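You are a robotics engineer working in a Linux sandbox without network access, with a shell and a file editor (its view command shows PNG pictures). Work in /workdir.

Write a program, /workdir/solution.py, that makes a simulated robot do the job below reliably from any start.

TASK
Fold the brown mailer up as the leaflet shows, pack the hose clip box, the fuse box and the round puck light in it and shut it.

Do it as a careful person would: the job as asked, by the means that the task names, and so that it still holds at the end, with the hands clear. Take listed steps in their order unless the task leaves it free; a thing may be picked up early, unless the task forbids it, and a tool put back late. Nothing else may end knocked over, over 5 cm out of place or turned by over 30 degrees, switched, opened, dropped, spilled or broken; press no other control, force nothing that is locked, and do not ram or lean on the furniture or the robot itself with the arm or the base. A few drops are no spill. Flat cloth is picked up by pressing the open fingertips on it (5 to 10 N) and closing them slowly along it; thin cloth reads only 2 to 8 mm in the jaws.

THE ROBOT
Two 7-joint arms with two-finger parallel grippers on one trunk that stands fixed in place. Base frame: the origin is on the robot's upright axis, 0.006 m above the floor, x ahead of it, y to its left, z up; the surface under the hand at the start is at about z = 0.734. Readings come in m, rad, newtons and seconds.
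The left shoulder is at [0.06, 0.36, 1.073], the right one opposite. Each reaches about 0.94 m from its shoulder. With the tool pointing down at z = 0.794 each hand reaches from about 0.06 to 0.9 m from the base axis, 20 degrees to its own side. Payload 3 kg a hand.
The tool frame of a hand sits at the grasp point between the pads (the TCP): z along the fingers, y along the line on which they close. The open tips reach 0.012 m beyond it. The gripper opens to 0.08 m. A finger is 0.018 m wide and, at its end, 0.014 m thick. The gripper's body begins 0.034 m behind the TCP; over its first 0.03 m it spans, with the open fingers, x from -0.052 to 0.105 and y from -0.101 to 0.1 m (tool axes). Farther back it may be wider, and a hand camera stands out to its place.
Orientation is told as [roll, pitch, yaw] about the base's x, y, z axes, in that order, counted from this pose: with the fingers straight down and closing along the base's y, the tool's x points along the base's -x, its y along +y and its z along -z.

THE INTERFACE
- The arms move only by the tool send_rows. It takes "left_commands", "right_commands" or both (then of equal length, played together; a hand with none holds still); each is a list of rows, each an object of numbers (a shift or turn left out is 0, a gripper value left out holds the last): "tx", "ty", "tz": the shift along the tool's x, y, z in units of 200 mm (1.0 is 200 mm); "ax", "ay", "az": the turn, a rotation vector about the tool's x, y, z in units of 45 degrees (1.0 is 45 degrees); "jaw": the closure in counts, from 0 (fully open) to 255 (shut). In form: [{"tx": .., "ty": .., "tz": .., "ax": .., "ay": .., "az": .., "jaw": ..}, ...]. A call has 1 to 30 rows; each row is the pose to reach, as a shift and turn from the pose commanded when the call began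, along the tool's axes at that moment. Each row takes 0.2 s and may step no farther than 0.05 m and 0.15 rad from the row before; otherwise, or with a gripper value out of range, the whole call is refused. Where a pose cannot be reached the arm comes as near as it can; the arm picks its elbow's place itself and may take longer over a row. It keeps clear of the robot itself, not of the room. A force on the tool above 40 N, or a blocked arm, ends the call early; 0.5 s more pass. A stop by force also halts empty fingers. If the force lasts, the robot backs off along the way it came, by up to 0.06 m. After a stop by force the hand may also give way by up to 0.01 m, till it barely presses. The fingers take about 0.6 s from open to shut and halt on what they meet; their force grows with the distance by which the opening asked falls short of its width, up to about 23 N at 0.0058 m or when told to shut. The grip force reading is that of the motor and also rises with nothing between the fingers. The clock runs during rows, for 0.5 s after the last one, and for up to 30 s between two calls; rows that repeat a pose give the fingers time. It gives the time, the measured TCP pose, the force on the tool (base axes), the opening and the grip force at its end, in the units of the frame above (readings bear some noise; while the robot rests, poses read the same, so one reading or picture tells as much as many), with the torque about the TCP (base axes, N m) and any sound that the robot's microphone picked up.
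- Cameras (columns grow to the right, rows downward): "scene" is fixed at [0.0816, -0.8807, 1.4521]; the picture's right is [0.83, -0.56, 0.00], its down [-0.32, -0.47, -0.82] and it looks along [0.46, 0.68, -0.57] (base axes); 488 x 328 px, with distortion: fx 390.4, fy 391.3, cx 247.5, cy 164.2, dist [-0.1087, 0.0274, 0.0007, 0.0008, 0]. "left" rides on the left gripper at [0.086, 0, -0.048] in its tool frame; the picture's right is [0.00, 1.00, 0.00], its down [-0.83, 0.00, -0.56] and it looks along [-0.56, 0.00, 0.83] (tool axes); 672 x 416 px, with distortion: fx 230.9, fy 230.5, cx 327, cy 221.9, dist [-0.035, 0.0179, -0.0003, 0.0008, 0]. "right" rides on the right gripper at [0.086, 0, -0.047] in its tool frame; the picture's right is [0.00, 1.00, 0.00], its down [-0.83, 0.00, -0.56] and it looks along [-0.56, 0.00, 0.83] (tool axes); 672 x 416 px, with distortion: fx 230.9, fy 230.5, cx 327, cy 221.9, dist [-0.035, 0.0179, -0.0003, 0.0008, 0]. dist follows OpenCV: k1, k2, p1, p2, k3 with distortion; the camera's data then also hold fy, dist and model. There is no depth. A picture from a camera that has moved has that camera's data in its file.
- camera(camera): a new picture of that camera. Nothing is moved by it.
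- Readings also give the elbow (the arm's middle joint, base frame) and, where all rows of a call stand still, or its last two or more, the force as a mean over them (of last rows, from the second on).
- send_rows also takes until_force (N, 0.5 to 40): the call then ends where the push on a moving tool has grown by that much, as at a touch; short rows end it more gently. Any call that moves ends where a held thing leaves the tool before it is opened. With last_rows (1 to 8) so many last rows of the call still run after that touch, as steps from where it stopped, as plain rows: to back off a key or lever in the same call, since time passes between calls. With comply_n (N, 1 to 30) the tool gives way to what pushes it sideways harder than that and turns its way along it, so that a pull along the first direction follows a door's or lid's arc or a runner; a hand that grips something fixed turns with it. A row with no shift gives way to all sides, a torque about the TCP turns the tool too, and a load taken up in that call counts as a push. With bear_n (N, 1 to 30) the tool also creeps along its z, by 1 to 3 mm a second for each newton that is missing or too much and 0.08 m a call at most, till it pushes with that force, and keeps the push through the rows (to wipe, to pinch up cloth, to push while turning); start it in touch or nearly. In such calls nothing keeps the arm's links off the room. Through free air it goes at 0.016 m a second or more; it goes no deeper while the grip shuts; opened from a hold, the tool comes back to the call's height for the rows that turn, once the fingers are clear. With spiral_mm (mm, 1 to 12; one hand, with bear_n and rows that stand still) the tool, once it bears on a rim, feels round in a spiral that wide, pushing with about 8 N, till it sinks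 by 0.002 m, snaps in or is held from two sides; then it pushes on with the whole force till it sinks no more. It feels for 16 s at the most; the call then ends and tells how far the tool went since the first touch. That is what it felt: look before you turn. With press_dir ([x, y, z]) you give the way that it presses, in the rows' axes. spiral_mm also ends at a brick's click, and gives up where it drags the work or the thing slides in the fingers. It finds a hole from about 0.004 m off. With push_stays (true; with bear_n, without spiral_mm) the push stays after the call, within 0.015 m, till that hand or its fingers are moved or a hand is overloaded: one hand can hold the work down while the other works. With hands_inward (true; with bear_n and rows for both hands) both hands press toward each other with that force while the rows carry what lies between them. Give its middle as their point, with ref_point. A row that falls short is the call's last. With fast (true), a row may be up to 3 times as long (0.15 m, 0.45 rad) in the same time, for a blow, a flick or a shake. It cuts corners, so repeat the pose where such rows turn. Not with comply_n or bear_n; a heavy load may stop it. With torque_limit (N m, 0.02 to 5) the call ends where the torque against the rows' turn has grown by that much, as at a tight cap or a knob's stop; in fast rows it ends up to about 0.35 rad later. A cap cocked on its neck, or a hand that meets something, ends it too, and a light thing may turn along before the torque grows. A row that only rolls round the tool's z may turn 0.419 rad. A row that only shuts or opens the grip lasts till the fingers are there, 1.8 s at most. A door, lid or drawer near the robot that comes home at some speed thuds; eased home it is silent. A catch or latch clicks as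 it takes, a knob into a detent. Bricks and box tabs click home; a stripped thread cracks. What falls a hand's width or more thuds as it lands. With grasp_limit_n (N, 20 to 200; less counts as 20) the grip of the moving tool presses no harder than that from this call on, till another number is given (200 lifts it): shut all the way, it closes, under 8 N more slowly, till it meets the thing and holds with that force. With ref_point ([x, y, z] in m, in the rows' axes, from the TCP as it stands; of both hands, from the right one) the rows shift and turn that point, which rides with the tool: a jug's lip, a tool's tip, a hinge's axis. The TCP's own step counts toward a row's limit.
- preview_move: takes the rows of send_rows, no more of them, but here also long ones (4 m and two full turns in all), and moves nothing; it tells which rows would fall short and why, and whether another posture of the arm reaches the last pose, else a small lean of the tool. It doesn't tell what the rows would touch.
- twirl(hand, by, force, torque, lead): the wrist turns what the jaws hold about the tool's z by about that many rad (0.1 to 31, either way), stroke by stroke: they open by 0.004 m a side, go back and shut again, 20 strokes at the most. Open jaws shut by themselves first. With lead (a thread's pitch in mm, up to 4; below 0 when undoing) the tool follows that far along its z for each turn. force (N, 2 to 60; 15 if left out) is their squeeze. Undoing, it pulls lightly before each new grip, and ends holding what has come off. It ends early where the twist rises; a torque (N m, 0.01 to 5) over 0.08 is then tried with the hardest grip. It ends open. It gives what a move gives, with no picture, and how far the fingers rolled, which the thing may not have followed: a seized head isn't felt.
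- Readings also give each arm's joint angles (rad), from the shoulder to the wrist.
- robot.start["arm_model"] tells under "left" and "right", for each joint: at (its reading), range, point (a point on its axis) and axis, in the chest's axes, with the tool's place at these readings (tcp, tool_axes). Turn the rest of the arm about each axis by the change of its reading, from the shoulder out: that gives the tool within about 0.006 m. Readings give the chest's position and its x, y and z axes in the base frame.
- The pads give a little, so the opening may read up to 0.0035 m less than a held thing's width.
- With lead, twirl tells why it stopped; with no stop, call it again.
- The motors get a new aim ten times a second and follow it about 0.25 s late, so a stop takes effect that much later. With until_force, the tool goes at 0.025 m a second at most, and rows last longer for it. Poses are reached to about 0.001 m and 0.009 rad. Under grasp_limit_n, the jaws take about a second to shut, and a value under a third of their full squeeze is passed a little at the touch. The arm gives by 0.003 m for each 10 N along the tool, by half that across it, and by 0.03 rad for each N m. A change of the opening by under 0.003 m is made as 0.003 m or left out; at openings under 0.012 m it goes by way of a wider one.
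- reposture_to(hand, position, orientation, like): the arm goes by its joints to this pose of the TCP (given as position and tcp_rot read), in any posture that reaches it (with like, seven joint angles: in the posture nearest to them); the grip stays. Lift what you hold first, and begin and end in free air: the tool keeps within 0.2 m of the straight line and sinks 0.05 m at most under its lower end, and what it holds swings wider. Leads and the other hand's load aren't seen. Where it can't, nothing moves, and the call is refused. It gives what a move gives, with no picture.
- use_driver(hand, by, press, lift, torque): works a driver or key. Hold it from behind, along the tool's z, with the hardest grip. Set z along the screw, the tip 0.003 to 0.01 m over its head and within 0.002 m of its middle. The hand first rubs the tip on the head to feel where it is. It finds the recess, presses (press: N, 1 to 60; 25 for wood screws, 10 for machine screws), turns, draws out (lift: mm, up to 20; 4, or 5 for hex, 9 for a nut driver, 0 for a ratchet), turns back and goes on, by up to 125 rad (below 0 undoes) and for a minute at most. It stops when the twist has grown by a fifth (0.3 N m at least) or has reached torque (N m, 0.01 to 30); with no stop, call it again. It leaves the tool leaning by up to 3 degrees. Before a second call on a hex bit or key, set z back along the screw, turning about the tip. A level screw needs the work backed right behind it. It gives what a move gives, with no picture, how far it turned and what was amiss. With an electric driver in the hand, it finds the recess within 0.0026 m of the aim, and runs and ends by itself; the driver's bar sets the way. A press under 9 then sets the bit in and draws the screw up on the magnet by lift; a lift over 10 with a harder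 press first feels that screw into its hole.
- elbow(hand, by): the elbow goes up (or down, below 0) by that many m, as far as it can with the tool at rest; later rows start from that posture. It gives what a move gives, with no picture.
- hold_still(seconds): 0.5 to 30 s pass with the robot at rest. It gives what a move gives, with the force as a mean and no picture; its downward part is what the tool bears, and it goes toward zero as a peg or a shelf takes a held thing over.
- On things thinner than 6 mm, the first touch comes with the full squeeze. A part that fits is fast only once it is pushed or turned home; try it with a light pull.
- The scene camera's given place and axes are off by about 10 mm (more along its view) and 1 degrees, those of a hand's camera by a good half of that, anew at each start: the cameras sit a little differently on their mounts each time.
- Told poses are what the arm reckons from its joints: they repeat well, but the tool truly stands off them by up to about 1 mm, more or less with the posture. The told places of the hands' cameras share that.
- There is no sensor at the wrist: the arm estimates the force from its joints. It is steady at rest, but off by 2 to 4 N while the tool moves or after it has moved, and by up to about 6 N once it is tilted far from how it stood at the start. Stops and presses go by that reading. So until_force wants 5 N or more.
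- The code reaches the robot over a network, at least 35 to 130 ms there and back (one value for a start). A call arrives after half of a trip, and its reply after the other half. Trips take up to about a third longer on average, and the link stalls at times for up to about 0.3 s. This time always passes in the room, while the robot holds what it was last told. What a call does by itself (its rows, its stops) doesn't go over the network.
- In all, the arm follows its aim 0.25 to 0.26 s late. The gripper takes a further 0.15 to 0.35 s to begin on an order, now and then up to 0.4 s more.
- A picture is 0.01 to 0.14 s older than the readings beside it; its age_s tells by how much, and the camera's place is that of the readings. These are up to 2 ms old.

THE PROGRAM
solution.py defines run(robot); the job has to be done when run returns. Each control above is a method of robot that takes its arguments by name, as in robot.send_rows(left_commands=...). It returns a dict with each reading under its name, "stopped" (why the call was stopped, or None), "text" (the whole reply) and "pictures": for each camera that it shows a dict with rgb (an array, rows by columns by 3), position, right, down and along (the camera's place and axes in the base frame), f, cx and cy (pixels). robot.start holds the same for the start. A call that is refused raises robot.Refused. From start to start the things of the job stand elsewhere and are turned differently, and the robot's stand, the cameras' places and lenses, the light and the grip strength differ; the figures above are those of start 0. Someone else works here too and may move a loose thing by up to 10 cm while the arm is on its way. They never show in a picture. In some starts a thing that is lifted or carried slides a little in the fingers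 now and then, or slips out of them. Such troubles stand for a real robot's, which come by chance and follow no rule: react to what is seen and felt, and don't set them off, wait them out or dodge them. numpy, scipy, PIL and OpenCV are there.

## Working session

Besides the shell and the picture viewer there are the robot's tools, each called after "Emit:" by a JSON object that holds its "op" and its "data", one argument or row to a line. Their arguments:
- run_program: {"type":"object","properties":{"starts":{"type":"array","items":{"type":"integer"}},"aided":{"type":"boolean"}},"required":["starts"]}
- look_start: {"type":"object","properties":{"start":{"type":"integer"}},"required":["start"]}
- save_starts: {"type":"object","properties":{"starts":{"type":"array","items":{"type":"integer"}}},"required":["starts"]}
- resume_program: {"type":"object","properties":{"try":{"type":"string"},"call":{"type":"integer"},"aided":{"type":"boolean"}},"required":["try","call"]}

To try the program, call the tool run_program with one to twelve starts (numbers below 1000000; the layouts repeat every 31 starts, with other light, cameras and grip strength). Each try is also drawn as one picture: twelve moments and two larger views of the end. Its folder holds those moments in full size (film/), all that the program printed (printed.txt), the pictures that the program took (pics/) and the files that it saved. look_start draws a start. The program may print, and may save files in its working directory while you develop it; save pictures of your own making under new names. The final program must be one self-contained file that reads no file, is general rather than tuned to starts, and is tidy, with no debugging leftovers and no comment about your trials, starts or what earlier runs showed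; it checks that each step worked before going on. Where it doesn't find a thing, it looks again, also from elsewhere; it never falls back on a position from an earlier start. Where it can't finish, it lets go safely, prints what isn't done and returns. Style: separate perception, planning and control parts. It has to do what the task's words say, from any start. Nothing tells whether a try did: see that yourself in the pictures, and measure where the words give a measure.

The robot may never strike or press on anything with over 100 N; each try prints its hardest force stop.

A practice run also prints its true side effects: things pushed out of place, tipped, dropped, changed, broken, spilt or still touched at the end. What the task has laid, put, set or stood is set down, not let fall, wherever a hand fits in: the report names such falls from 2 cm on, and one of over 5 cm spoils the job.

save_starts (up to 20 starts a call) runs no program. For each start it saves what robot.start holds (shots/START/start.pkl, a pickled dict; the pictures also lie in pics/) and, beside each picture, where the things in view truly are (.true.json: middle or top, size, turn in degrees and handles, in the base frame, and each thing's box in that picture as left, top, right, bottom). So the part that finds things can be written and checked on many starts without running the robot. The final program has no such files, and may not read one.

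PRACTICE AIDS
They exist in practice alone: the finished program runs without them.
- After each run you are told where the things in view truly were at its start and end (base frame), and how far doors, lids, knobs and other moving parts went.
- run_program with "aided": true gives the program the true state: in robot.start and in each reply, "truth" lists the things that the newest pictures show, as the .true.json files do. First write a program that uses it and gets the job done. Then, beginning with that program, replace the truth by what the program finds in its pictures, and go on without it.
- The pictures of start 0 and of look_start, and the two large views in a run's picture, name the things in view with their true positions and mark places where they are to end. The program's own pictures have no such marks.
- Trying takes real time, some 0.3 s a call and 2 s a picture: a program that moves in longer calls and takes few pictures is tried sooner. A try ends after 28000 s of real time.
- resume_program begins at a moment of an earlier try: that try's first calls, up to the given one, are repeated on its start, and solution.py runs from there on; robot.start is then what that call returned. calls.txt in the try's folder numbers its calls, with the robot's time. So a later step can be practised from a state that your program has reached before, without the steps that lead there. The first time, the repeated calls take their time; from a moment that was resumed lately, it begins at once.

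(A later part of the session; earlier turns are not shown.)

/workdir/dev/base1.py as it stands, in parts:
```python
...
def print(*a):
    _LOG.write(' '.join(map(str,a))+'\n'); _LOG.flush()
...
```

```bash
cd /workdir && cat dev/model.py dev/ortho.py dev/dry.py dev/mont.py; ls dev runs | tr '\n' ' '
```

```text
"""offline geometry: Franka arms, hands, mailer; mm"""
import numpy as np, math, cv2
from scipy.spatial.transform import Rotation as Rot
from scipy.spatial import ConvexHull
R0=np.diag([-1.,1,-1])
def rot(ax,d): return Rot.from_euler(ax,d,degrees=True).as_matrix()
def att(yaw=0,tu=0,tv=0): return Rot.from_rotvec(np.radians([tv,-tu,0])).as_matrix()@rot('z',yaw)@R0
DH=[(0,333,0),(0,0,-90),(0,316,90),(82.5,0,90),(-82.5,384,-90),(0,0,90),(88,0,90)]
def std(h,q):
    s=-1 if h=='L' else 1
    return np.array([s*q[0],q[1],s*q[2],-q[3],s*q[4],q[5]+math.pi/2*0+OFF6,s*q[6]])
OFF6=0
def frames(h,q):
    s=-1 if h=='L' else 1
    th=[s*q[0],q[1],s*q[2],-q[3],s*q[4],math.pi-q[5],s*q[6]]
    T=np.eye(4); T[:3,3]=[60,360 if h=='L' else -360,740]; out=[]
    for (a,d,al),t in zip(DH,th):
        ca,sa=math.cos(math.radians(al)),math.sin(math.radians(al)); c,s_=math.cos(t),math.sin(t)
        T=T@np.array([[c,-s_,0,a],[s_*ca,c*ca,-sa,-d*sa],[s_*sa,c*sa,ca,d*ca],[0,0,0,1]]); out.append(T)
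    E=np.diag([-1.,-1,1,1]); E[2,3]=207; out.append(T@E)
    return out
LIM=np.array([[-2.86234,2.86234],[-1.72788,1.72788],[-2.86234,2.86234],[0.10472,3.03687],[-2.86234,2.86234],[-0.57596,3.12414],[-3.64774,2.07694]])
QH=np.array([0.5,0.2,0,2.2,0,0.7,0.])
def ik(h,p,R,q0=None,q3=0.):
    best=None
    for q7 in ([0,-1.6,-3,1.5] if q0 is None else [None]):
        q=QH.copy() if q0 is None else np.array(q0,float)
        if q7 is not None: q[6]=q7
        for it in range(80):
            F=frames(h,q); T=F[-1]
            e=np.r_[(p-T[:3,3])/300,Rot.from_matrix(R@T[:3,:3].T).as_rotvec()]
            J=np.array([np.r_[np.cross(f[:3,2],T[:3,3]-f[:3,3])/300,f[:3,2]] for f in F[:7]]).T*np.array([1,1,1,-1,1,-1,1])*(np.array([-1,1,-1,1,-1,1,-1]) if h=='L' else 1)
            J,e2=(J,e) if q3 is None else (np.vstack([J,[0,0,.05,0,0,0,0]]),np.r_[e,.05*(q3-q[2])])
            dq=np.linalg.solve(J.T@J+1e-4*np.eye(7),J.T@e2); dq*=min(1,.4/np.abs(dq).max())
            q=np.clip(q+dq,LIM[:,0],LIM[:,1])
            if np.abs(dq).max()<1e-5: break
        err=np.linalg.norm(e)
        if best is None or err<best[1]-1e-4: best=(q,err)
    return best
CAPS=[('l3',2,(0,0,-220),(0,0,-70),60),('l4',3,(0,0,-60),(0,0,60),60),('l5a',4,(0,0,-310),(0,0,-210),58),('l5b',4,(0,80,-200),(0,80,-40),32),
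      ('l56',4,(0,-10,0),(0,80,0),50),('l7',6,(0,0,-45),(0,0,70),46),('bump',7,(0,-30,-125),(0,-62,-125),28)]
def caps(h,q):
    F=frames(h,q); return [(n,(F[i]@[*a,1])[:3],(F[i]@[*b,1])[:3],r) for n,i,a,b,r in CAPS]
def box(x,y,z): return np.array([[a,b,c] for a in x for b in y for c in z],float)
def hand(p,R,gap):
    g=gap/2; P={}
    for s,n in ((1,'+'),(-1,'-')):
        P['tip'+n]=box((-9,9),(s*g,s*(g+14)),(-6,12))
        P['fin'+n]=np.vstack([box((-9,9),(s*(g+4),s*(g+14)),(-6,)),box((-10.5,10.5),(s*g,s*(g+26)),(-34,))])
    P['body']=np.vstack([box((-17,17),(-97,97),(-34,)),box((-22,22),(-102,102),(-42,-98)),box((-31,31),(-35,35),(-70,-104))])
    P['block']=box((-54,-26),(-11,11),(-40,-90)); P['cam']=box((73,106),(-13,13),(-44,-84))
    P['stalk']=np.vstack([box((28,),(-8,8),(-84,-100)),box((78,),(-8,8),(-62,-76))])
    P['l7']=np.array([[45*math.cos(a),45*math.sin(a),z] for a in np.arange(12)*math.pi/6 for z in (-102,-290)])
    P['bump']=box((-28,28),(-88,-30),(-104,-150))
    return {k:v@R.T+p for k,v in P.items()}
def mirror(P): return [(u,-v) for u,v in P]
def rect(u0,u1,v0,v1): return [(u0,v0),(u1,v0),(u1,v1),(u0,v1)]
PAN={'base':(None,None,None,rect(-64,64,-103.4,103.4)),
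 'F':('base',(-64,0),(0,1),rect(-131.5,-64,-101,101)),'B':('base',(64,0),(0,-1),rect(64,132,-101,101)),
 'lid':('B',(132,0),(0,-1),rect(132,256.7,-93,93)),
 'tuck':('lid',(256.7,0),(0,-1),[(256.7,88),(300,88),(313,82),(319,68),(319,-68),(313,-82),(300,-88),(256.7,-88)])}
ear=[(66,100),(66,158),(70,162),(114,162),(127,136),(130,100)]
for S,s in (('L',1),('R',-1)):
    m=(lambda P:P) if s>0 else mirror
    PAN[S+'fe']=('F',(0,s*100),(s,0),m([(-u,v) for u,v in ear])); PAN[S+'be']=('B',(0,s*100),(s,0),m(ear))
    PAN[S+'o']=('base',(0,s*103.4),(s,0),m(rect(-64,64,103.4,171.3))); PAN[S+'t']=(S+'o',(0,s*171.3),(s,0),m(rect(-60,60,171.3,178)))
    PAN[S+'i']=(S+'t',(0,s*178),(s,0),m([(-60,178),(60,178),(57,245),(-57,245)]))
    PAN[S+'w']=('lid',(0,s*92),(s,0),m([(135,92),(137,104),(146,121),(162,136),(188,152),(230,152),(251,92)]))
def panelT(ang):
    T={}
    for n,(par,piv,ax,_) in PAN.items():
        if par is None: T[n]=(np.eye(3),np.array([0,0,1.5])); continue
        R=Rot.from_rotvec(np.r_[ax,0]*math.radians(ang.get(n,0))).as_matrix(); pv=np.r_[piv,0.]
        Rp,tp=T[par]; T[n]=(Rp@R,tp+Rp@(pv-R@pv))
    return T
def mailer(ang):
    return {n:np.array([[u,v,z] for u,v in PAN[n][3] for z in (-1.5,1.5)])@R.T+t for n,(R,t) in panelT(ang).items()}
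from scipy.optimize import nnls
def dist(A,B):
    """distance between convex hulls"""
    D=(A[:,None]-B[None]).reshape(-1,3); w=1e4
    x,_=nnls(np.vstack([D.T,np.full(len(D),w)]),np.r_[0,0,0,w],maxiter=2000); return np.linalg.norm(D.T@x)
def near(A,B,lim=8,skip=lambda a,b:False):
    out=[]
    for a,P in A.items():
        for b,Q in B.items():
            if skip(a,b) or (P.min(0)-Q.max(0)).max()>lim or (Q.min(0)-P.max(0)).max()>lim: continue
            d=dist(P,Q)
            if d<lim: out.append((a,b,round(d)))
    return out
def armgap(qL,qR):
    o=[(dist(np.array([a,b]),np.array([c,d]))-r-s,n,m) for n,a,b,r in caps('L',qL) for m,c,d,s in caps('R',qR)]
    for h,q,g,qq in (('L',qL,'R',qR),('R',qR,'L',qL)):
        T=frames(h,q)[-1]; Hd=hand(T[:3,3],T[:3,:3],0)
        for k in ('body','cam','block'):
            o+=[(dist(Hd[k],np.array([c,d]))-s,h+k,m) for m,c,d,s in caps(g,qq)]
    return sorted(o)
def draw(bodies,views=((180,20),(270,15),(180,89.9)),centre=(0,0,80),scale=0.8,size=(520,420),label=''):
    ims=[]
    for az,el in views:
        d=np.array([math.cos(math.radians(az))*math.cos(math.radians(el)),math.sin(math.radians(az))*math.cos(math.radians(el)),math.sin(math.radians(el))])
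        r=np.cross([0,0,1],d); r/=np.linalg.norm(r); u=np.cross(d,r)
        im=np.full((size[1],size[0],3),235,np.uint8); zb=np.full(im.shape[:2],-1e9); Y,X=np.mgrid[:size[1],:size[0]]
        for P,col in bodies:
            Q=(P-centre)@np.array([r,-u,d]).T*scale+[size[0]/2,size[1]/2,0]; hull=ConvexHull(Q)
            for s,e in zip(hull.simplices,hull.equations):
                if e[2]<1e-2: continue
                m=np.zeros(zb.shape,np.uint8); cv2.fillConvexPoly(m,np.round(Q[s,:2]).astype(np.int32),1); m=m>0
                z=np.clip(-(e[0]*X[m]+e[1]*Y[m]+e[3])/e[2],Q[s,2].min(),Q[s,2].max()); k=z>zb[m]
                yy,xx=Y[m][k],X[m][k]; zb[yy,xx]=z[k]; im[yy,xx]=np.array(col)*(0.6+0.4*(e[:3]@[-.35,-.6,.72]))
        ed=np.abs(cv2.Laplacian(np.maximum(zb,-999),cv2.CV_64F))>3; im[ed]//=2
        ims.append(im)
    cv2.putText(ims[0],label,(5,15),0,0.5,(0,0,0))
    return np.hstack(ims)
def scene(ang,hands):
    B=[(P,(90,160,210) if n[1:] not in ('fe','be','w') else (70,190,230)) for n,P in mailer(ang).items()]
    for h,x in hands.items(): B+=[(P,(220,170,150) if h=='L' else (150,210,150)) for P in hand(*x).values()]
    return B
import pickle,numpy as np,cv2
def proj(c,P):
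    d=P-c['position']; x=d@c['right']/(d@c['along']); y=d@c['down']/(d@c['along'])
    k1,k2,p1,p2,k3=c['dist']; r2=x*x+y*y; k=1+k1*r2+k2*r2*r2+k3*r2**3
    return np.stack([c['cx']+c['f']*(x*k+2*p1*x*y+p2*(r2+2*x*x)),c['cy']+c['fy']*(y*k+p1*(r2+2*y*y)+2*p2*x*y)],-1)
if __name__=='__main__':
    S=pickle.load(open('runs/003_start0/shots.pkl','rb'))
    print(S['b0']['truth'][:3])
    res=0.00033
    u=np.arange(0.335,-0.145,-res); v=np.arange(0.26,-0.03,-res)
    U,V=np.meshgrid(u,v,indexing='ij'); P=np.stack([U+0.3783,V+0.0098,0*U+0.7368],-1)
    out=np.zeros(U.shape+(3,),np.uint8); best=np.full(U.shape,9.)
    for n in ['b0','b1','b2']:
        c=S[n]['pictures']['left']; q=proj(c,P).astype(np.float32)
        im=cv2.remap(c['rgb'],q[...,0],q[...,1],cv2.INTER_CUBIC)
        d=np.linalg.norm(P[...,:2]-c['position'][:2]+[0.02,0],axis=-1); m=d<best; out[m]=im[m]; best[m]=d[m]
    for a in range(-140,335,10):
        r=int((0.335-a/1000)/res); cv2.line(out,(0,r),(12,r),(255,255,255)); cv2.putText(out,str(a),(12,r+4),0,0.35,(255,255,255))
        for b in range(-20,260,10):
            c=int((0.26-b/1000)/res); out[r-1:r+1,c-1:c+1]=(0,0,255)
    for b in range(-20,260,10):
        c=int((0.26-b/1000)/res); cv2.putText(out,str(b),(c-8,10),0,0.3,(255,255,255))
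    cv2.imwrite('pics/a.png',out[...,::-1])
"""kinematic dry run of solution.py: python3 dev/dry.py START | RUNDIR CALL"""
import sys,json,pickle,os,importlib.util
sys.path.insert(0,'/workdir/dev')
from model import *
N={'L':'left','R':'right'}
class Mock:
    class Refused(Exception): pass
    def __init__(s,start):
        s.start=start; s.truth=start['truth']; s.t=0; s.n=0
        s.q={h:np.array(start[N[h]+'_joint angles']) for h in 'LR'}
        s.P={h:(np.array(start[N[h]+'_position'])*1000,Rot.from_euler('xyz',start[N[h]+'_tcp_rot']).as_matrix()@R0) for h in 'LR'}
        s.g={h:start[N[h]+'_finger_gap']*1000 for h in 'LR'}
        s.zt=[t for t in s.truth if t['name']=='brown mailer'][0]['foot_top_z'][0]*1000
    def reply(s,stop=None):
        r={'stopped':stop,'text':'','t':s.t,'truth':s.truth,'pictures':{}}
        for h in 'LR':
            n=N[h]; r[n+'_position']=list(s.P[h][0]/1000); r[n+'_tcp_rot']=list(Rot.from_matrix(s.P[h][1]@R0).as_euler('xyz'))
            r[n+'_wrist_force']=[0,0,0]; r[n+'_moment']=[0,0,0]; r[n+'_finger_gap']=s.g[h]/1000; r[n+'_joint angles']=list(s.q[h]); r[n+'_grasp_force']=0
        return r
    def low(s,h): return min((P[:,2].min()-s.zt,k) for k,P in hand(*s.P[h],s.g[h]).items())
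    def send_rows(s,**kw):
        s.n+=1; rows={h:kw[N[h]+'_commands'] for h in 'LR' if N[h]+'_commands' in kw}; P0=dict(s.P); W={}; stop=None
        def warn(k,v,txt):
            if k not in W or v<W[k][0]: W[k]=(v,txt)
        n=len(next(iter(rows.values()))); lastchk=None
        for i in range(n):
            for h,rr in rows.items():
                r=rr[i]; p,R=P0[h]
                s.P[h]=(p+R@np.array([r.get(k,0) for k in ('tx','ty','tz')])*200,R@Rot.from_rotvec(np.array([r.get(k,0) for k in ('ax','ay','az')])*math.pi/4).as_matrix())
                if 'jaw' in r: s.g[h]=80*(1-r['jaw']/255)
                lo=s.low(h)
                if 'until_force' in kw and lo[0]<0: stop='touch'; s.P[h]=(s.P[h][0]-[0,0,lo[0]],s.P[h][1])
                elif lo[0]<(-1.5 if lo[1][:3]=='tip' else 3): warn('table'+h,lo[0],f'{h}{lo[1]} z={lo[0]:.0f}')
            s.t+=0.2
            key=np.r_[[np.r_[s.P[h][0],200*s.P[h][1].ravel()] for h in 'LR']]
            if lastchk is None or np.abs(key-lastchk).max()>8 or i==n-1 or stop:
                lastchk=key
                for h in rows:
                    s.q[h],e=ik(h,*s.P[h],s.q[h],None)
                    m=np.minimum(s.q[h]-LIM[:,0],LIM[:,1]-s.q[h])
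                    if e>0.004: warn('ik'+h,-e,f'{h} IK err {e:.3f} row {i} q={s.q[h].round(2).tolist()}')
                    elif m.min()<0.08: warn('lim'+h,m.min(),f'{h} near limit j{m.argmin()+1}')
                g=armgap(s.q['L'],s.q['R'])[0]
                if g[0]<25: warn('arm',g[0],f'arms {g[0]:.0f} {g[1]}-{g[2]} row {i}')
                for a,b,d in near(hand(*s.P['L'],s.g['L']),hand(*s.P['R'],s.g['R']),12): warn('hand',d,f'hands {d} L{a}-R{b} row {i}')
            if stop: break
        f=sys._getframe(1); tag=f.f_locals.get('tag','')
        while f.f_back and f.f_code.co_name in ('go','play','move','_send','send','touch','press','lift'): f=f.f_back
        if W: print(f'call {s.n} {f.f_code.co_name}:{tag}:','; '.join(v[1] for v in W.values()))
        return s.reply(stop)
    def hold_still(s,seconds): s.n+=1; s.t+=seconds; return s.reply()
    def camera(s,camera): s.n+=1; return {'truth':s.truth,'pictures':{camera:None}}
    def reposture_to(s,hand,position,orientation,like=None):
        s.n+=1; h=hand[0].upper(); s.P[h]=(np.array(position)*1000,Rot.from_euler('xyz',orientation).as_matrix()@R0); s.q[h],e=ik(h,*s.P[h],like,like[2])
        if e>0.004: print('reposture IK err',e)
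        return s.reply()
if __name__=='__main__':
    if len(sys.argv)==2:
        st=pickle.load(open(f'/workdir/shots/{sys.argv[1]}/start.pkl','rb')); st['truth']=json.load(open(f'/workdir/shots/{sys.argv[1]}/pics/000_scene.true.json'))['things']
    else:
        import glob
        L=pickle.load(open(glob.glob(f'/workdir/runs/{sys.argv[1]}*')[0]+'/log.pkl','rb'))[2]; st=[r for r in L if r['n']<=int(sys.argv[2])][-1]
    os.makedirs('/tmp/dry',exist_ok=True); os.chdir('/tmp/dry')
    sp=importlib.util.spec_from_file_location('sol','/workdir/solution.py'); m=importlib.util.module_from_spec(sp); sp.loader.exec_module(m)
    m.DRY=True; R=Mock(st); m.run(R); print('dry: calls',R.n,'time',round(R.t))
import sys
from PIL import Image
def mont(out,files,cols=2,scale=1.0,rot=0):
    ims=[Image.open(f).convert('RGB') for f in files]
    ims=[i.rotate(rot,expand=True) for i in ims]
    ims=[i.resize((int(i.width*scale),int(i.height*scale)),Image.LANCZOS) for i in ims]
    w=max(i.width for i in ims);h=max(i.height for i in ims)
    W=Image.new('RGB',(w*cols,h*((len(ims)+cols-1)//cols)))
    for k,i in enumerate(ims): W.paste(i,((k%cols)*w,(k//cols)*h))
    W.save(out)
if __name__=='__main__':
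    mont(sys.argv[1],sys.argv[5:],int(sys.argv[2]),float(sys.argv[3]),int(sys.argv[4]))
dev: base0.py base1.py dry.py geo.py job.py layouts.py model.py mont.py ortho.py skills.py  runs: 003_start0 004_start13 005_start13 006_start13 007_start13 008_start13 009_start13 010_start13 011_start13 012_start13 013_start13 014_start13 015_start0 016_start1 016_start13 016_start16 016_start17 016_start20 016_start28 016_start44 016_start75 017_start13 018_start13 019_start13 020_start13 021_start13 022_start8 023_start8 024_start8 025_start8 026_start8 027_start8 028_start8 029_start8 030_start8 031_start8 032_start8 033_start8 034_start8 035_start8 036_start8 037_start8 038_start8 039_start8 040_start8 041_start8 042_start8 043_start8 044_start8 045_start8 046_start8 047_start8 048_start8 050_start22 050_start26 050_start29 050_start8 
```

```bash
cd /workdir && for r in 022 024 025 027 028 029 030 040 041 042 044 045 046 048; do d=$(ls -d runs/${r}_*); echo "=== $d"; awk '/^def job/{p=1} p' $d/solution.py; done; echo; awk '/^def job/{p=1} p' runs/050_start8/solution.py
```

```text
=== runs/022_start8
def job(b):
    b.pic('scene')
    fold_front(b)
    z0=b.z0; v=30
    Rp=att(-90,8); c=(0,-14*np.sign(Rp[0,1]),12)
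    def W(u,z,v=v): return (at([u,v,z0+z],Rp,c),Rp,0)
    b.go('totuck',L=[([0,260,200],),([250,200,150],),W(328,80),W(328,5)])
    touch(b,'L',[0,0,-10]); z0=(b.meas('L')[0]+Rp@c)[2]
    def T(a,r,dz=0): return W(256.7+r*cs(a)[0],r*cs(a)[1]+dz)
    b.go('in',L=T(0,57),step=1.5)
    b.pic('left')
    b.go('arc',L=[T(a,56.5) for a in range(3,25,3)],step=4)
    b.go('arc',L=[T(a,56.5) for a in range(27,55,3)],step=4)
    b.go('rel',L=T(40,80),step=5)
=== runs/024_start8
def job(b):
    v=55
    Rp=att(-90,8); c=(0,-14*np.sign(Rp[0,1]),12); z0=0.5
    def W(u,z,v=v): return (at([u,v,z0+z],Rp,c),Rp,0)
    b.quiet=True
    lift(b,'R',30)
    Rh=att(90,0,8)
    b.go('hold',R=[([100,-100,130],att(90)),([190,-55,80],Rh),([190,-55,20],)])
    press(b,'R',20)
    b.go('totuck',L=[([0,260,200],),([250,240,150],),W(328,80,150),W(328,60),W(328,5)])
    b.quiet=False
    touch(b,'L',[0,0,-10]); z0=(b.meas('L')[0]+Rp@c)[2]
    def T(a,r,dz=0): return W(256.7+r*cs(a)[0],r*cs(a)[1]+dz)
    b.go('in',L=T(0,57),step=1.5)
    b.go('arc',L=[T(a,57) for a in range(3,25,3)],step=4)
    b.go('arc',L=[T(a,57) for a in range(27,52,3)],step=4)
    b.go('rel',L=T(40,80),step=5)
=== runs/025_start8
def job(b):
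    v=20; z0=0.5
    Rp=att(-90,8); c=(0,-14*np.sign(Rp[0,1]),12)
    def W(p,lean=8): R=att(-90,lean); return (at([p[0],v,z0+max(p[1],0.5)],R,c),R,0)
    b.quiet=True
    lift(b,'R',30)
    Rh=att(90,0,10)
    b.go('hold',R=[([150,-215,100],),([0,-215,70],Rh),([0,-215,20],)])
    press(b,'R',20)
    b.quiet=False
    b.go('re',L=[W((324,40)),W((324,1))])
    def E(B): k=min(B,22); return W(chain(B,.72*k,20+.27*k,255)-[0,18])
    b.go('a',L=[E(B) for B in range(0,11,2)],step=6)
    b.go('a',L=[E(B) for B in range(12,23,2)],step=10)
    b.go('a',L=[E(B) for B in range(25,36,5)],step=10)
    b.go('a',L=[E(B) for B in range(40,51,5)],step=10); need(b,'B',30)
    def Fc(B,d): return W(chain(B,16*(d-68)/d/.72,20+6*max(d-193,0)/62,d),max(0,8-(B-50)/5))
    b.go('b',L=[Fc(B,235) for B in range(55,76,5)],step=20)
    b.go('b',L=[Fc(B,235) for B in range(80,101,5)],step=20)
    b.go('c',L=[Fc(B,d) for B,d in ((105,225),(110,210),(115,195),(120,185),(125,170))],step=15)
    b.go('c',L=[Fc(B,d) for B,d in ((130,155),(135,140),(140,125))],step=10)
    b.go('c',L=[Fc(B,d) for B,d in ((144,115),(148,110))],step=8)
    b.wait(7); b.pic('scene')
    b.go('rel',L=[Fc(B,d) for B,d in ((140,125),(130,155),(120,185),(110,210),(100,225),(90,235),(80,235),(70,235),(60,235))],step=20)
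    lift(b,'L',60)
=== runs/027_start8
def job(b):
    v=20; z0=0.5
    Rp=att(-90,8); c=(0,-14*np.sign(Rp[0,1]),12)
    def W(p,lean=8): R=att(-90,lean); return (at([p[0],v,z0+max(p[1],0.5)],R,c),R,0)
    def E(B): k=min(B,22); return W(chain(B,.72*k,32-.2*k,255)-[2,18])
    b.go('a',L=[W(chain(0,0,t,255)-[2,18]) for t in (18,23,28,32)],step=3); b.go('a',L=[E(B) for B in range(1,5)],step=6); b.go('a',L=[E(B) for B in range(6,11,2)],step=8); need(b,'B',3)
    b.go('a',L=[E(B) for B in range(12,23,2)],step=10)
    b.go('a',L=[E(B) for B in range(25,36,5)],step=10)
    b.go('a',L=[E(B) for B in range(40,51,5)],step=10); need(b,'B',30)
    def Fc(B,d): return W(chain(B,16*(d-68)/d/.72,20+6*max(d-193,0)/62,d),max(0,8-(B-50)/5))
    b.go('b',L=[Fc(B,235) for B in range(55,76,5)],step=20)
    b.go('b',L=[Fc(B,235) for B in range(80,101,5)],step=20)
    b.go('c',L=[Fc(B,d) for B,d in ((105,225),(110,210),(115,195),(120,185),(125,170))],step=15)
    b.go('c',L=[Fc(B,d) for B,d in ((130,155),(135,140),(140,125))],step=10)
    b.go('c',L=[Fc(B,d) for B,d in ((144,115),(148,110))],step=8)
    b.wait(7); b.pic('scene')
    b.go('rel',L=[Fc(B,d) for B,d in ((140,125),(130,155),(120,185),(110,210),(100,225),(90,235),(80,235),(70,235),(60,235))],step=20)
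    lift(b,'L',60)
=== runs/028_start8
def job(b):
    v=20; z0=0.5
    Rp=att(-90); s=np.sign(Rp[0,1])
    def W(p,g=80): return (at([p[0],v,z0+p[1]],Rp,(0,-(14+g/2)*s,12)),Rp,g)
    def Fc(B,d,g=80): return W(chain(B,4+8*max(d-68,0)/d/.72,20+8*max(d-193,0)/42,d),g)
    b.go('b',L=[Fc(B,235,0) for B in range(105,136,5)],step=20)
    b.go('open',L=[Fc(135,235,g) for g in range(10,81,10)],step=3)
    b.go('c',L=[Fc(135,d) for d in (200,185,150)],step=8)
    b.go('c',L=[Fc(136,d) for d in (120,90,70,54)],step=8)
    b.go('c',L=[Fc(B,54) for B in (140,144,149)],step=3)
    b.wait(6)
    b.go('rel',L=[([120,v,70],),([200,v,150],)],step=15)
    b.pic('scene')
=== runs/029_start8
def job(b):
    b.quiet=True
    lift(b,'R',30)
    Rh=att(90,0,15); w=back_ear(-19)
    b.go('hold',R=[([0,-215,120],),([-66,-90,120],Rh,40),([-66,-78,54],)],L=[([200,280,150],)])
    b.go('grip',R=(None,None,0),rest=3)
    b.quiet=False
    carry(b,'R',.54,0); pressdown(b,'R',15)
    b.go('tobe',L=[(w[0]+[0,80,60],w[1],w[2]),(w[0]+[0,50,0],),w])
    b.pic('left')
    b.go('be',L=[back_ear(e) for e in range(-10,41,10)],step=12)
    b.go('be',L=[back_ear(e) for e in range(50,91,10)],step=12)
    b.go('be',L=[back_ear(e) for e in range(96,147,10)],step=12)
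    b.wait(5)
    b.go('rel',L=[back_ear(e) for e in (130,110,90,80)],step=15)
    lift(b,'L',40)
    w=front_ear(-25)
    b.go('tofe',L=[([-20,130,110],att(0),0),(w[0]+[0,0,50],),w])
    b.go('fe',L=[front_ear(e) for e in range(-20,91,10)],step=12)
    b.go('fe',L=[front_ear(e) for e in range(92,153,10)],step=12)
    b.wait(5)
    b.go('rel',L=[front_ear(e) for e in (140,120,100,92,90,75)],step=15)
    lift(b,'L',80); b.pic('left')
=== runs/030_start8
def job(b):
    z0=.5; Rn=att(-90)
    def N(p): return (A(p[0]+14,40,p[1]+12),Rn,0)
    b.go('tonudge',L=[([-20,260,200],),([210,260,260],Rn),N((190,215))])
    b.go('nudge',L=[N(chain(70,0,21,230)),N(chain(80,5,24,232)),N(chain(92,9,26,232))],step=15)
    b.go('back',L=[N(chain(80,5,24,232)),N((150,235)),([164,260,250],)],step=25)
    Rp=att(0); g=56; c=(0,-(g/2+14),12); u=-35
    def W(p): return (at([u,p[0],z0+p[1]],Rp,c),Rp,g)
    b.quiet=True
    b.go('pre',L=[W((256,200)),W((256,6))]); b.pic('left')
    touch(b,'L',[0,0,-10]); z0=b.meas('L')[0][2]-12
    def E(a,r=66,d=0): return W(A(175,0)+A(r*cs(a)[0],r*cs(a)[1]-d))
    b.go('in',L=E(0,71),step=2)
    b.quiet=False
    b.go('in',L=E(0),step=1)
    b.go('arc',L=[E(a,66+a/25) for a in range(3,46,3)],step=4); need(b,'Li',10)
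    b.go('arc',L=[E(a,68+(a-45)/10,(a-45)/2) for a in range(50,71,5)],step=4)
    b.go('rel',L=[W((225,45)),W((250,35)),W((250,8))],step=10)
    u=-12
    b.go('re',L=[W((250,8)),W(side_pt(0,18,40,67)-[0,30])],step=8)
    for o in (10,25): b.go('o%d'%o,L=W(side_pt(o,20,50,67)-[0,24]),step=8)
    for o in (50,70,90): b.go('o%d'%o,L=[W(side_pt(a,20,50+(a-20)/4,48)) for a in (o-10,o)],step=8)
    for z in (70,50,30): b.go('down',L=W((46,z)),step=5)
    for gg in (40,30,22,16,12,9,0):
        b.quiet=True; b.go('shift',L=([u,min(100,105-gg/2),z0+42],),step=4); b.quiet=False; b.go('close',L=(None,None,gg),rest=2)
    b.go('open',L=(None,None,40),rest=3)
    lift(b,'L',80); b.pic('left')
=== runs/040_start8
def job(b):
    b.go('close',L=(None,None,22),rest=3)
    b.go('close',L=(None,None,13),rest=3)
    b.go('close',L=(None,None,0),rest=4)
    b.go('loose',L=(None,None,9.6),rest=5)
    for n in (8,16,25):
        b.go('bear',L=(None,),rest=12,opts=dict(bear_n=n)); b.sync('L')
    b.go('open',L=(None,None,30),rest=3)
    b.go('bear',L=(None,),rest=20,opts=dict(bear_n=28)); b.sync('L')
    lift(b,'L',80)
    b.go('open',R=(None,None,30),rest=3); lift(b,'R',60)
    b.wait(10); b.pic('scene')
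=== runs/041_start8
def job(b):
    b.go('away',R=([-80,-230,130],))
    hold_front(b,1); pressdown(b,'L',15); b.pic('right')
    ears(b,-1,False); roll(b,-1); b.pic('scene')
=== runs/042_start8
def job(b):
    T=dict(b.truth)
    b.go('away',R=([-60,-300,150],))
    release(b,'L')
    b.go('away',L=([-60,300,150],att(0))); b.pic('left'); b.pic('right')
    pack(b,'R','hose clip box',-50,-15,46)
    b.go('away',R=([-60,-300,150],))
    pack(b,'L','round puck light',49,15,56)
    pack(b,'L','fuse box',-3,0,42)
    b.go('look',L=([-40,0,200],att(0,-15))); b.pic('left')
=== runs/044_start8
def job(b):
    b.quiet=True; b.pic('left')
    pack(b,'L','round puck light',49,15,56)
    b.go('away',L=([-20,300,130],)); b.pic('left')
    pack(b,'L','fuse box',-3,0,42)
    b.go('look',L=([-40,0,200],att(0,-15))); b.pic('left')
    b.go('away',L=([-40,280,200],att(-45)))
    b.quiet=False
    hold_tuck(b,-1); pressdown(b,'R',10); fold_wing(b,1); b.pic('scene')
=== runs/045_start8
def job(b):
    b.quiet=True
    release(b,'R',60,50); b.go('away',R=([0,-250,270],))
    hold_tuck(b,1); pressdown(b,'L',12); b.quiet=False; fold_wing(b,-1,162)
    release(b,'L',80,50)
    b.go('look',R=([-20,-330,190],att(90,0,35)))
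    fold_tuck(b)
    b.go('on',L=[tip_on_tuck(0,50,dz=15),tip_on_tuck(0,50)],step=15)
    b.go('lid',L=[tip_on_tuck(l,t) for l,t in ((2,65),(5,80),(10,90),(16,95),(22,95))],step=8)
    b.go('lid',L=[tip_on_tuck(l,t) for l,t in ((28,92),(34,88),(40,85))],step=8); need(b,'lid',33); b.pic('right')
    b.go('die',L=[tip_on_tuck(40,85,g=g) for g in (75,70,65,60)]+[vdie(40,85)],step=1.5,rest=2)
    b.go('die',L=[vdie(l,t) for l,t in ((42,91),(44,97),(46,103),(48,107),(50,111))],step=3,rest=2); b.pic('right')
    b.go('in',L=[vdie(l,t) for l,t in ((55,111),(60,111),(65,111),(70,108))],step=5); b.pic('right')
=== runs/046_start8
def job(b):
    b.go('unload',L=(b.cmd('L')[0]+[0,0,3],)); b.sync('L')
    carry(b,'L',.51,-.01,90)
    release(b,'L',80,50); DRY or b.frame()
    b.quiet=True
    b.go('away',L=[([200,60,280],att(-135)),([260,0,120],stop_pose(0)[1])]); 
    b.go('over',R=([-120,0,280],att(-90),80))
    b.quiet=False
    fold_tuck(b); v=0
    b.go('on',R=[tip_on_tuck(0,50,v,dz=15),tip_on_tuck(0,50,v)],step=15)
    b.go('lid',R=[tip_on_tuck(l,t,v) for l,t in ((2,65),(5,80),(10,90),(16,95),(22,95),(28,90),(34,85))],step=8)
    b.go('lid',R=[tip_on_tuck(l,t,v,lean=n,g=g) for l,t,n,g in ((40,82,-3,72),(45,78,4,66),(50,75,12,60))],step=8); need(b,'lid',33)
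    b.go('stop',L=[stop_pose(110),stop_pose(85)],step=20); b.go('stop',L=stop_pose(65.8),step=3)
    b.go('die',R=[tip_on_tuck(50,t,v,lean=14,g=g) for t,g in ((85,56),(95,52),(105,48),(113,44))],step=4,rest=2)
    b.go('in',R=[vdie(l,t,v,35,38) for l,t in ((55,113),(60,113))],step=5)
    b.go('in',R=[vdie(l,t,v,35,38) for l,t in ((65,113),(71,110))],step=5); b.pic('right'); b.pic('scene')
=== runs/048_start8
def job(b):
    b.go('over',R=[on_lid(71,n,g) for n,g in ((24,48),(16,54),(8,58))],step=3,rest=2)
    b.go('away',L=stop_pose(170,70))
    b.go('down',R=on_lid(80,3,58),step=4)
    b.go('down',R=on_lid(88,-3,58),step=3)
    b.go('down',R=on_lid(91,-3,58),step=1)
    b.go('bear',R=(None,),rest=10,opts=dict(bear_n=12)); b.sync('R')
    b.wait(6)
    lift(b,'R',60); b.wait(20); b.pic('right'); b.pic('scene')

def job(b):
    O,Q=b.O.copy(),b.Q.copy(); c=(O+Q@[.075,0,0])*1000; S=[]
    def shot(h,tag): S.append((tag,h,b.pic(h),b.measw(h),b.truth))
    b.O=A(0,0,.74); b.Q=np.eye(3); b.quiet=True
    home={'L':([500,280,350],att(0,-20),80),'R':([500,-280,350],att(0,-20),80)}
    b.go('up',**{h:([*b.cmd(h)[0][:2],350],) for h in 'LR'}); b.go('home',**home); shot('L','survey'); shot('R','survey')
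    for h,s,o in (('L',1,'R'),('R',-1,'L')):
        b.go('aside',**{o:([400,-450*s,350],att(0,-20))})
        for k,(d,R) in enumerate((((0,0,300),att(0,-34)),((-100,0,300),att(0,5)),((0,120*s,300),att(-90*s)),((40,0,300),att(-170*s,10)),((0,60*s,170),att(-90*s)),((-80,0,150),att(0,0)))):
            b.go('v',**{h:([c[0]+d[0],c[1]+d[1],d[2]],R)},rstep=.149); shot(h,k)
        b.go('aside',**{h:([400,450*s,350],att(0,-20))})
    pickle.dump((O,Q,S),open('shots.pkl','wb'))
    for p in ((40,0),(0,-137)):
        b.pic('scene'); b.frame(); yw=math.degrees(math.atan2(b.Q[1,0],b.Q[0,0]))
        y=(90+yw+90)%180-90-yw
        b.quiet=True; b.go('over',L=[([*p,150],att(y),80),([*p,22],)]); b.quiet=False
        press(b,'L',12); P,R=b.cmd('L'); cc=A(75,0,0)
        b.go('turn',L=[(cc+rot('z',-a)@(P-cc),rot('z',-a)@R) for a in range(3,46,3)],step=12,opts=dict(bear_n=12)); b.sync('L')
        b.go('shift',L=(b.cmd('L')[0]+b.Q.T@[0,30,0],),step=8,opts=dict(bear_n=12)); b.sync('L')
        lift(b,'L',60)
```

View /workdir/start0/pics/000_scene.png

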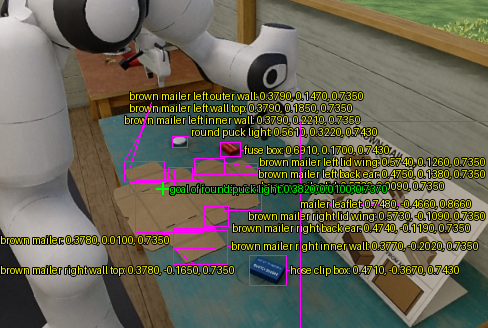

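```bash
cd /workdir && cat dev/layouts.py; python3 -c "
import json;print(json.dumps(json.load(open('shots/0/pics/000_scene.true.json')))[:2500])"; cat shots/0/pics/000_left.json
```

```text
import sys,json,pickle,glob; sys.path.insert(0,'/workdir/dev')
from model import *
from ortho import proj
def tile(s,res=5):
    st=pickle.load(open(f'/workdir/shots/{s}/start.pkl','rb')); T={}
    for f in glob.glob(f'/workdir/shots/{s}/pics/*.true.json'):
        for t in json.load(open(f))['things']: T[t['name']]=t
    m=T['brown mailer']; z=m['foot_top_z'][0]
    X,Y=np.meshgrid(np.arange(1200,50,-res),np.arange(800,-800,-res),indexing='ij'); P=np.stack([X/1000,Y/1000,0*X+z],-1)
    im=np.zeros(X.shape+(3,),np.uint8); best=np.zeros(X.shape)-999
    for c in st['pictures'].values():
        c={k:(np.array(v) if isinstance(v,list) else v) for k,v in c.items()}
        q=proj(c,P).astype(np.float32); o=cv2.remap(c['rgb'],q[...,0],q[...,1],cv2.INTER_LINEAR); d=P-c['position']
        ok=(o.sum(-1)>0)&(d@c['along']>0.4*np.linalg.norm(d,axis=-1)); sc=np.where(ok,o[...,1].astype(int)-o[...,0],-999); k=sc>best; im[k]=o[k]; best[k]=sc[k]
    im=np.ascontiguousarray(im[...,::-1]); px=lambda P:np.round(np.c_[800-P[:,1],1200-P[:,0]]/res).astype(np.int32)
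    for n,v in PAN.items():
        Q=np.array(v[3])@rot('z',m['yaw']+90)[:2,:2].T+np.array(m['centre'][:2])*1000; cv2.fillPoly(im,[px(Q)],(60,130,200) if n!='base' else (30,70,120))
    for n,col in (('hose clip box',(255,60,0)),('fuse box',(0,0,255)),('round puck light',(255,255,255)),('mailer leaflet',(0,255,255))):
        if n in T:
            t=T[n]; a,b=np.array(t['size'][:2])*500; Q=np.array(rect(-a,a,-b,b))@rot('z',t['yaw'])[:2,:2].T+np.array(t['centre'][:2])*1000; (cv2.fillPoly(im,[px(Q)],col) if 'leaf' not in n else cv2.polylines(im,[px(Q)],True,col,1))
    cv2.putText(im,f'{s}',(3,14),0,.5,(255,255,255),2); return im
if __name__=='__main__':
    S=list(map(int,sys.argv[1:])); ims=[tile(s) for s in S]
    while len(ims)%5: ims.append(ims[0]*0)
    cv2.imwrite('/workdir/pics/a.png',np.vstack([np.hstack(ims[i:i+5]) for i in range(0,len(ims),5)]))
{"time_s": 0.0, "things": [{"name": "brown mailer", "centre": [0.378, 0.01, 0.735], "size": [0.206, 0.128, 0.003], "yaw": -90.0, "tilt": 0, "foot_top_z": [0.734, 0.737], "box": [135, 180, 203, 232]}, {"name": "hose clip box", "centre": [0.471, -0.367, 0.743], "size": [0.075, 0.046, 0.019], "yaw": 117.0, "tilt": 0, "foot_top_z": [0.734, 0.753], "box": [249, 255, 286, 285]}, {"name": "brown mailer inside", "top": [0.382, 0.01, 0.737], "size": [0.162, 0.101], "yaw": -90.0}, {"name": "fuse box", "centre": [0.691, 0.17, 0.743], "size": [0.068, 0.042, 0.018], "yaw": -87.0, "tilt": 0, "foot_top_z": [0.734, 0.752], "box": [220, 142, 240, 156]}, {"name": "round puck light", "centre": [0.561, 0.322, 0.743], "size": [0.056, 0.056, 0.018], "yaw": 107.0, "tilt": 0, "foot_top_z": [0.734, 0.752], "box": [172, 136, 187, 147]}, {"name": "brown mailer right lid wing", "centre": [0.573, -0.109, 0.735], "handles": [[0.586, -0.134, 0.735]],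 "moves": "turns", "axis": [-1.0, 0.0, 0.0], "pivot": [0.571, -0.083, 0.735], "now": 0.0, "shut_open": [90.0, 0.0], "box": [223, 191, 261, 210]}, {"name": "brown mailer right back ear", "centre": [0.474, -0.119, 0.735], "handles": [[0.47, -0.143, 0.735]], "moves": "turns", "axis": [-1.0, 0.0, 0.0], "pivot": [0.477, -0.091, 0.735], "now": 0.0, "shut_open": [90.0, 0.0], "box": [204, 206, 228, 226]}, {"name": "brown mailer left inner wall", "centre": [0.379, 0.221, 0.735], "handles": [[0.379, 0.247, 0.735]], "moves": "turns", "axis": [1.0, 0.0, 0.0], "pivot": [0.379, 0.188, 0.735], "now": 0.0, "shut_open": [90.0, 0.0], "box": [124, 161, 164, 181]}, {"name": "brown mailer left wall top", "centre": [0.379, 0.185, 0.735], "moves": "turns", "axis": [1.0, 0.0, 0.0], "pivot": [0.379, 0.181, 0.735], "now": 0.0, "shut_open": [90.0, 0.0], "box": [129, 169, 164, 182]}, {"name": "brown mailer left back ear", "centre": [0.475, 0.138, 0.735], "handles": [[0.472, 0.161, 0.735]], "moves": "turns", "axis": [1.0, 0.0, 0.0], "pivot": [0.477, 0.109, 0.735], "now": 0.0, "shut_open": [90.0, 0.0], "box": [168, 167, 192, 180]}, {"name": "brown mailer right inner wall", "centre": [0.377, -0.202, 0.735], "handles": [[0.377, -0.228, 0.735]], "moves": "turns", "axis": [-1.0, 0.0, 0.0], "pivot": [0.378, -0.168, 0.735], "now": 0.0, "shut_open": [90.0, 0.0], "box": [173, 230, 227, 264]}, {"name": "mailer leaflet", "centre": [0.748, -0.466, 0.866], "size": [0.42, 0.193, 0.265], "yaw": -96.0, "tilt": 0, "foot_top_z": [0.734, 0.999], "box": [300, 121, 497, 330]}, {"name": "bro
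{"position": [0.4024, 0.2893, 1.0627], "right": [0.0001, 1.0, 0.001], "down": [0.827, -0.0007, 0.5621], "along": [0.5621, 0.0009, -0.827], "f": 230.9, "cx": 327.0, "cy": 221.9, "fy": 230.5, "dist": [-0.035, 0.0179, -0.0003, 0.0008, 0], "model": "radial", "age_s": 0.088}
```

```bash
cd /workdir && python3 dev/layouts.py $(seq 0 19) && cp pics/a.png pics/lay1.png && python3 dev/layouts.py $(seq 20 30) 31 62 93 124 34 65 96 39 70 && cp pics/a.png pics/lay2.png
```

```text
(no output)
```

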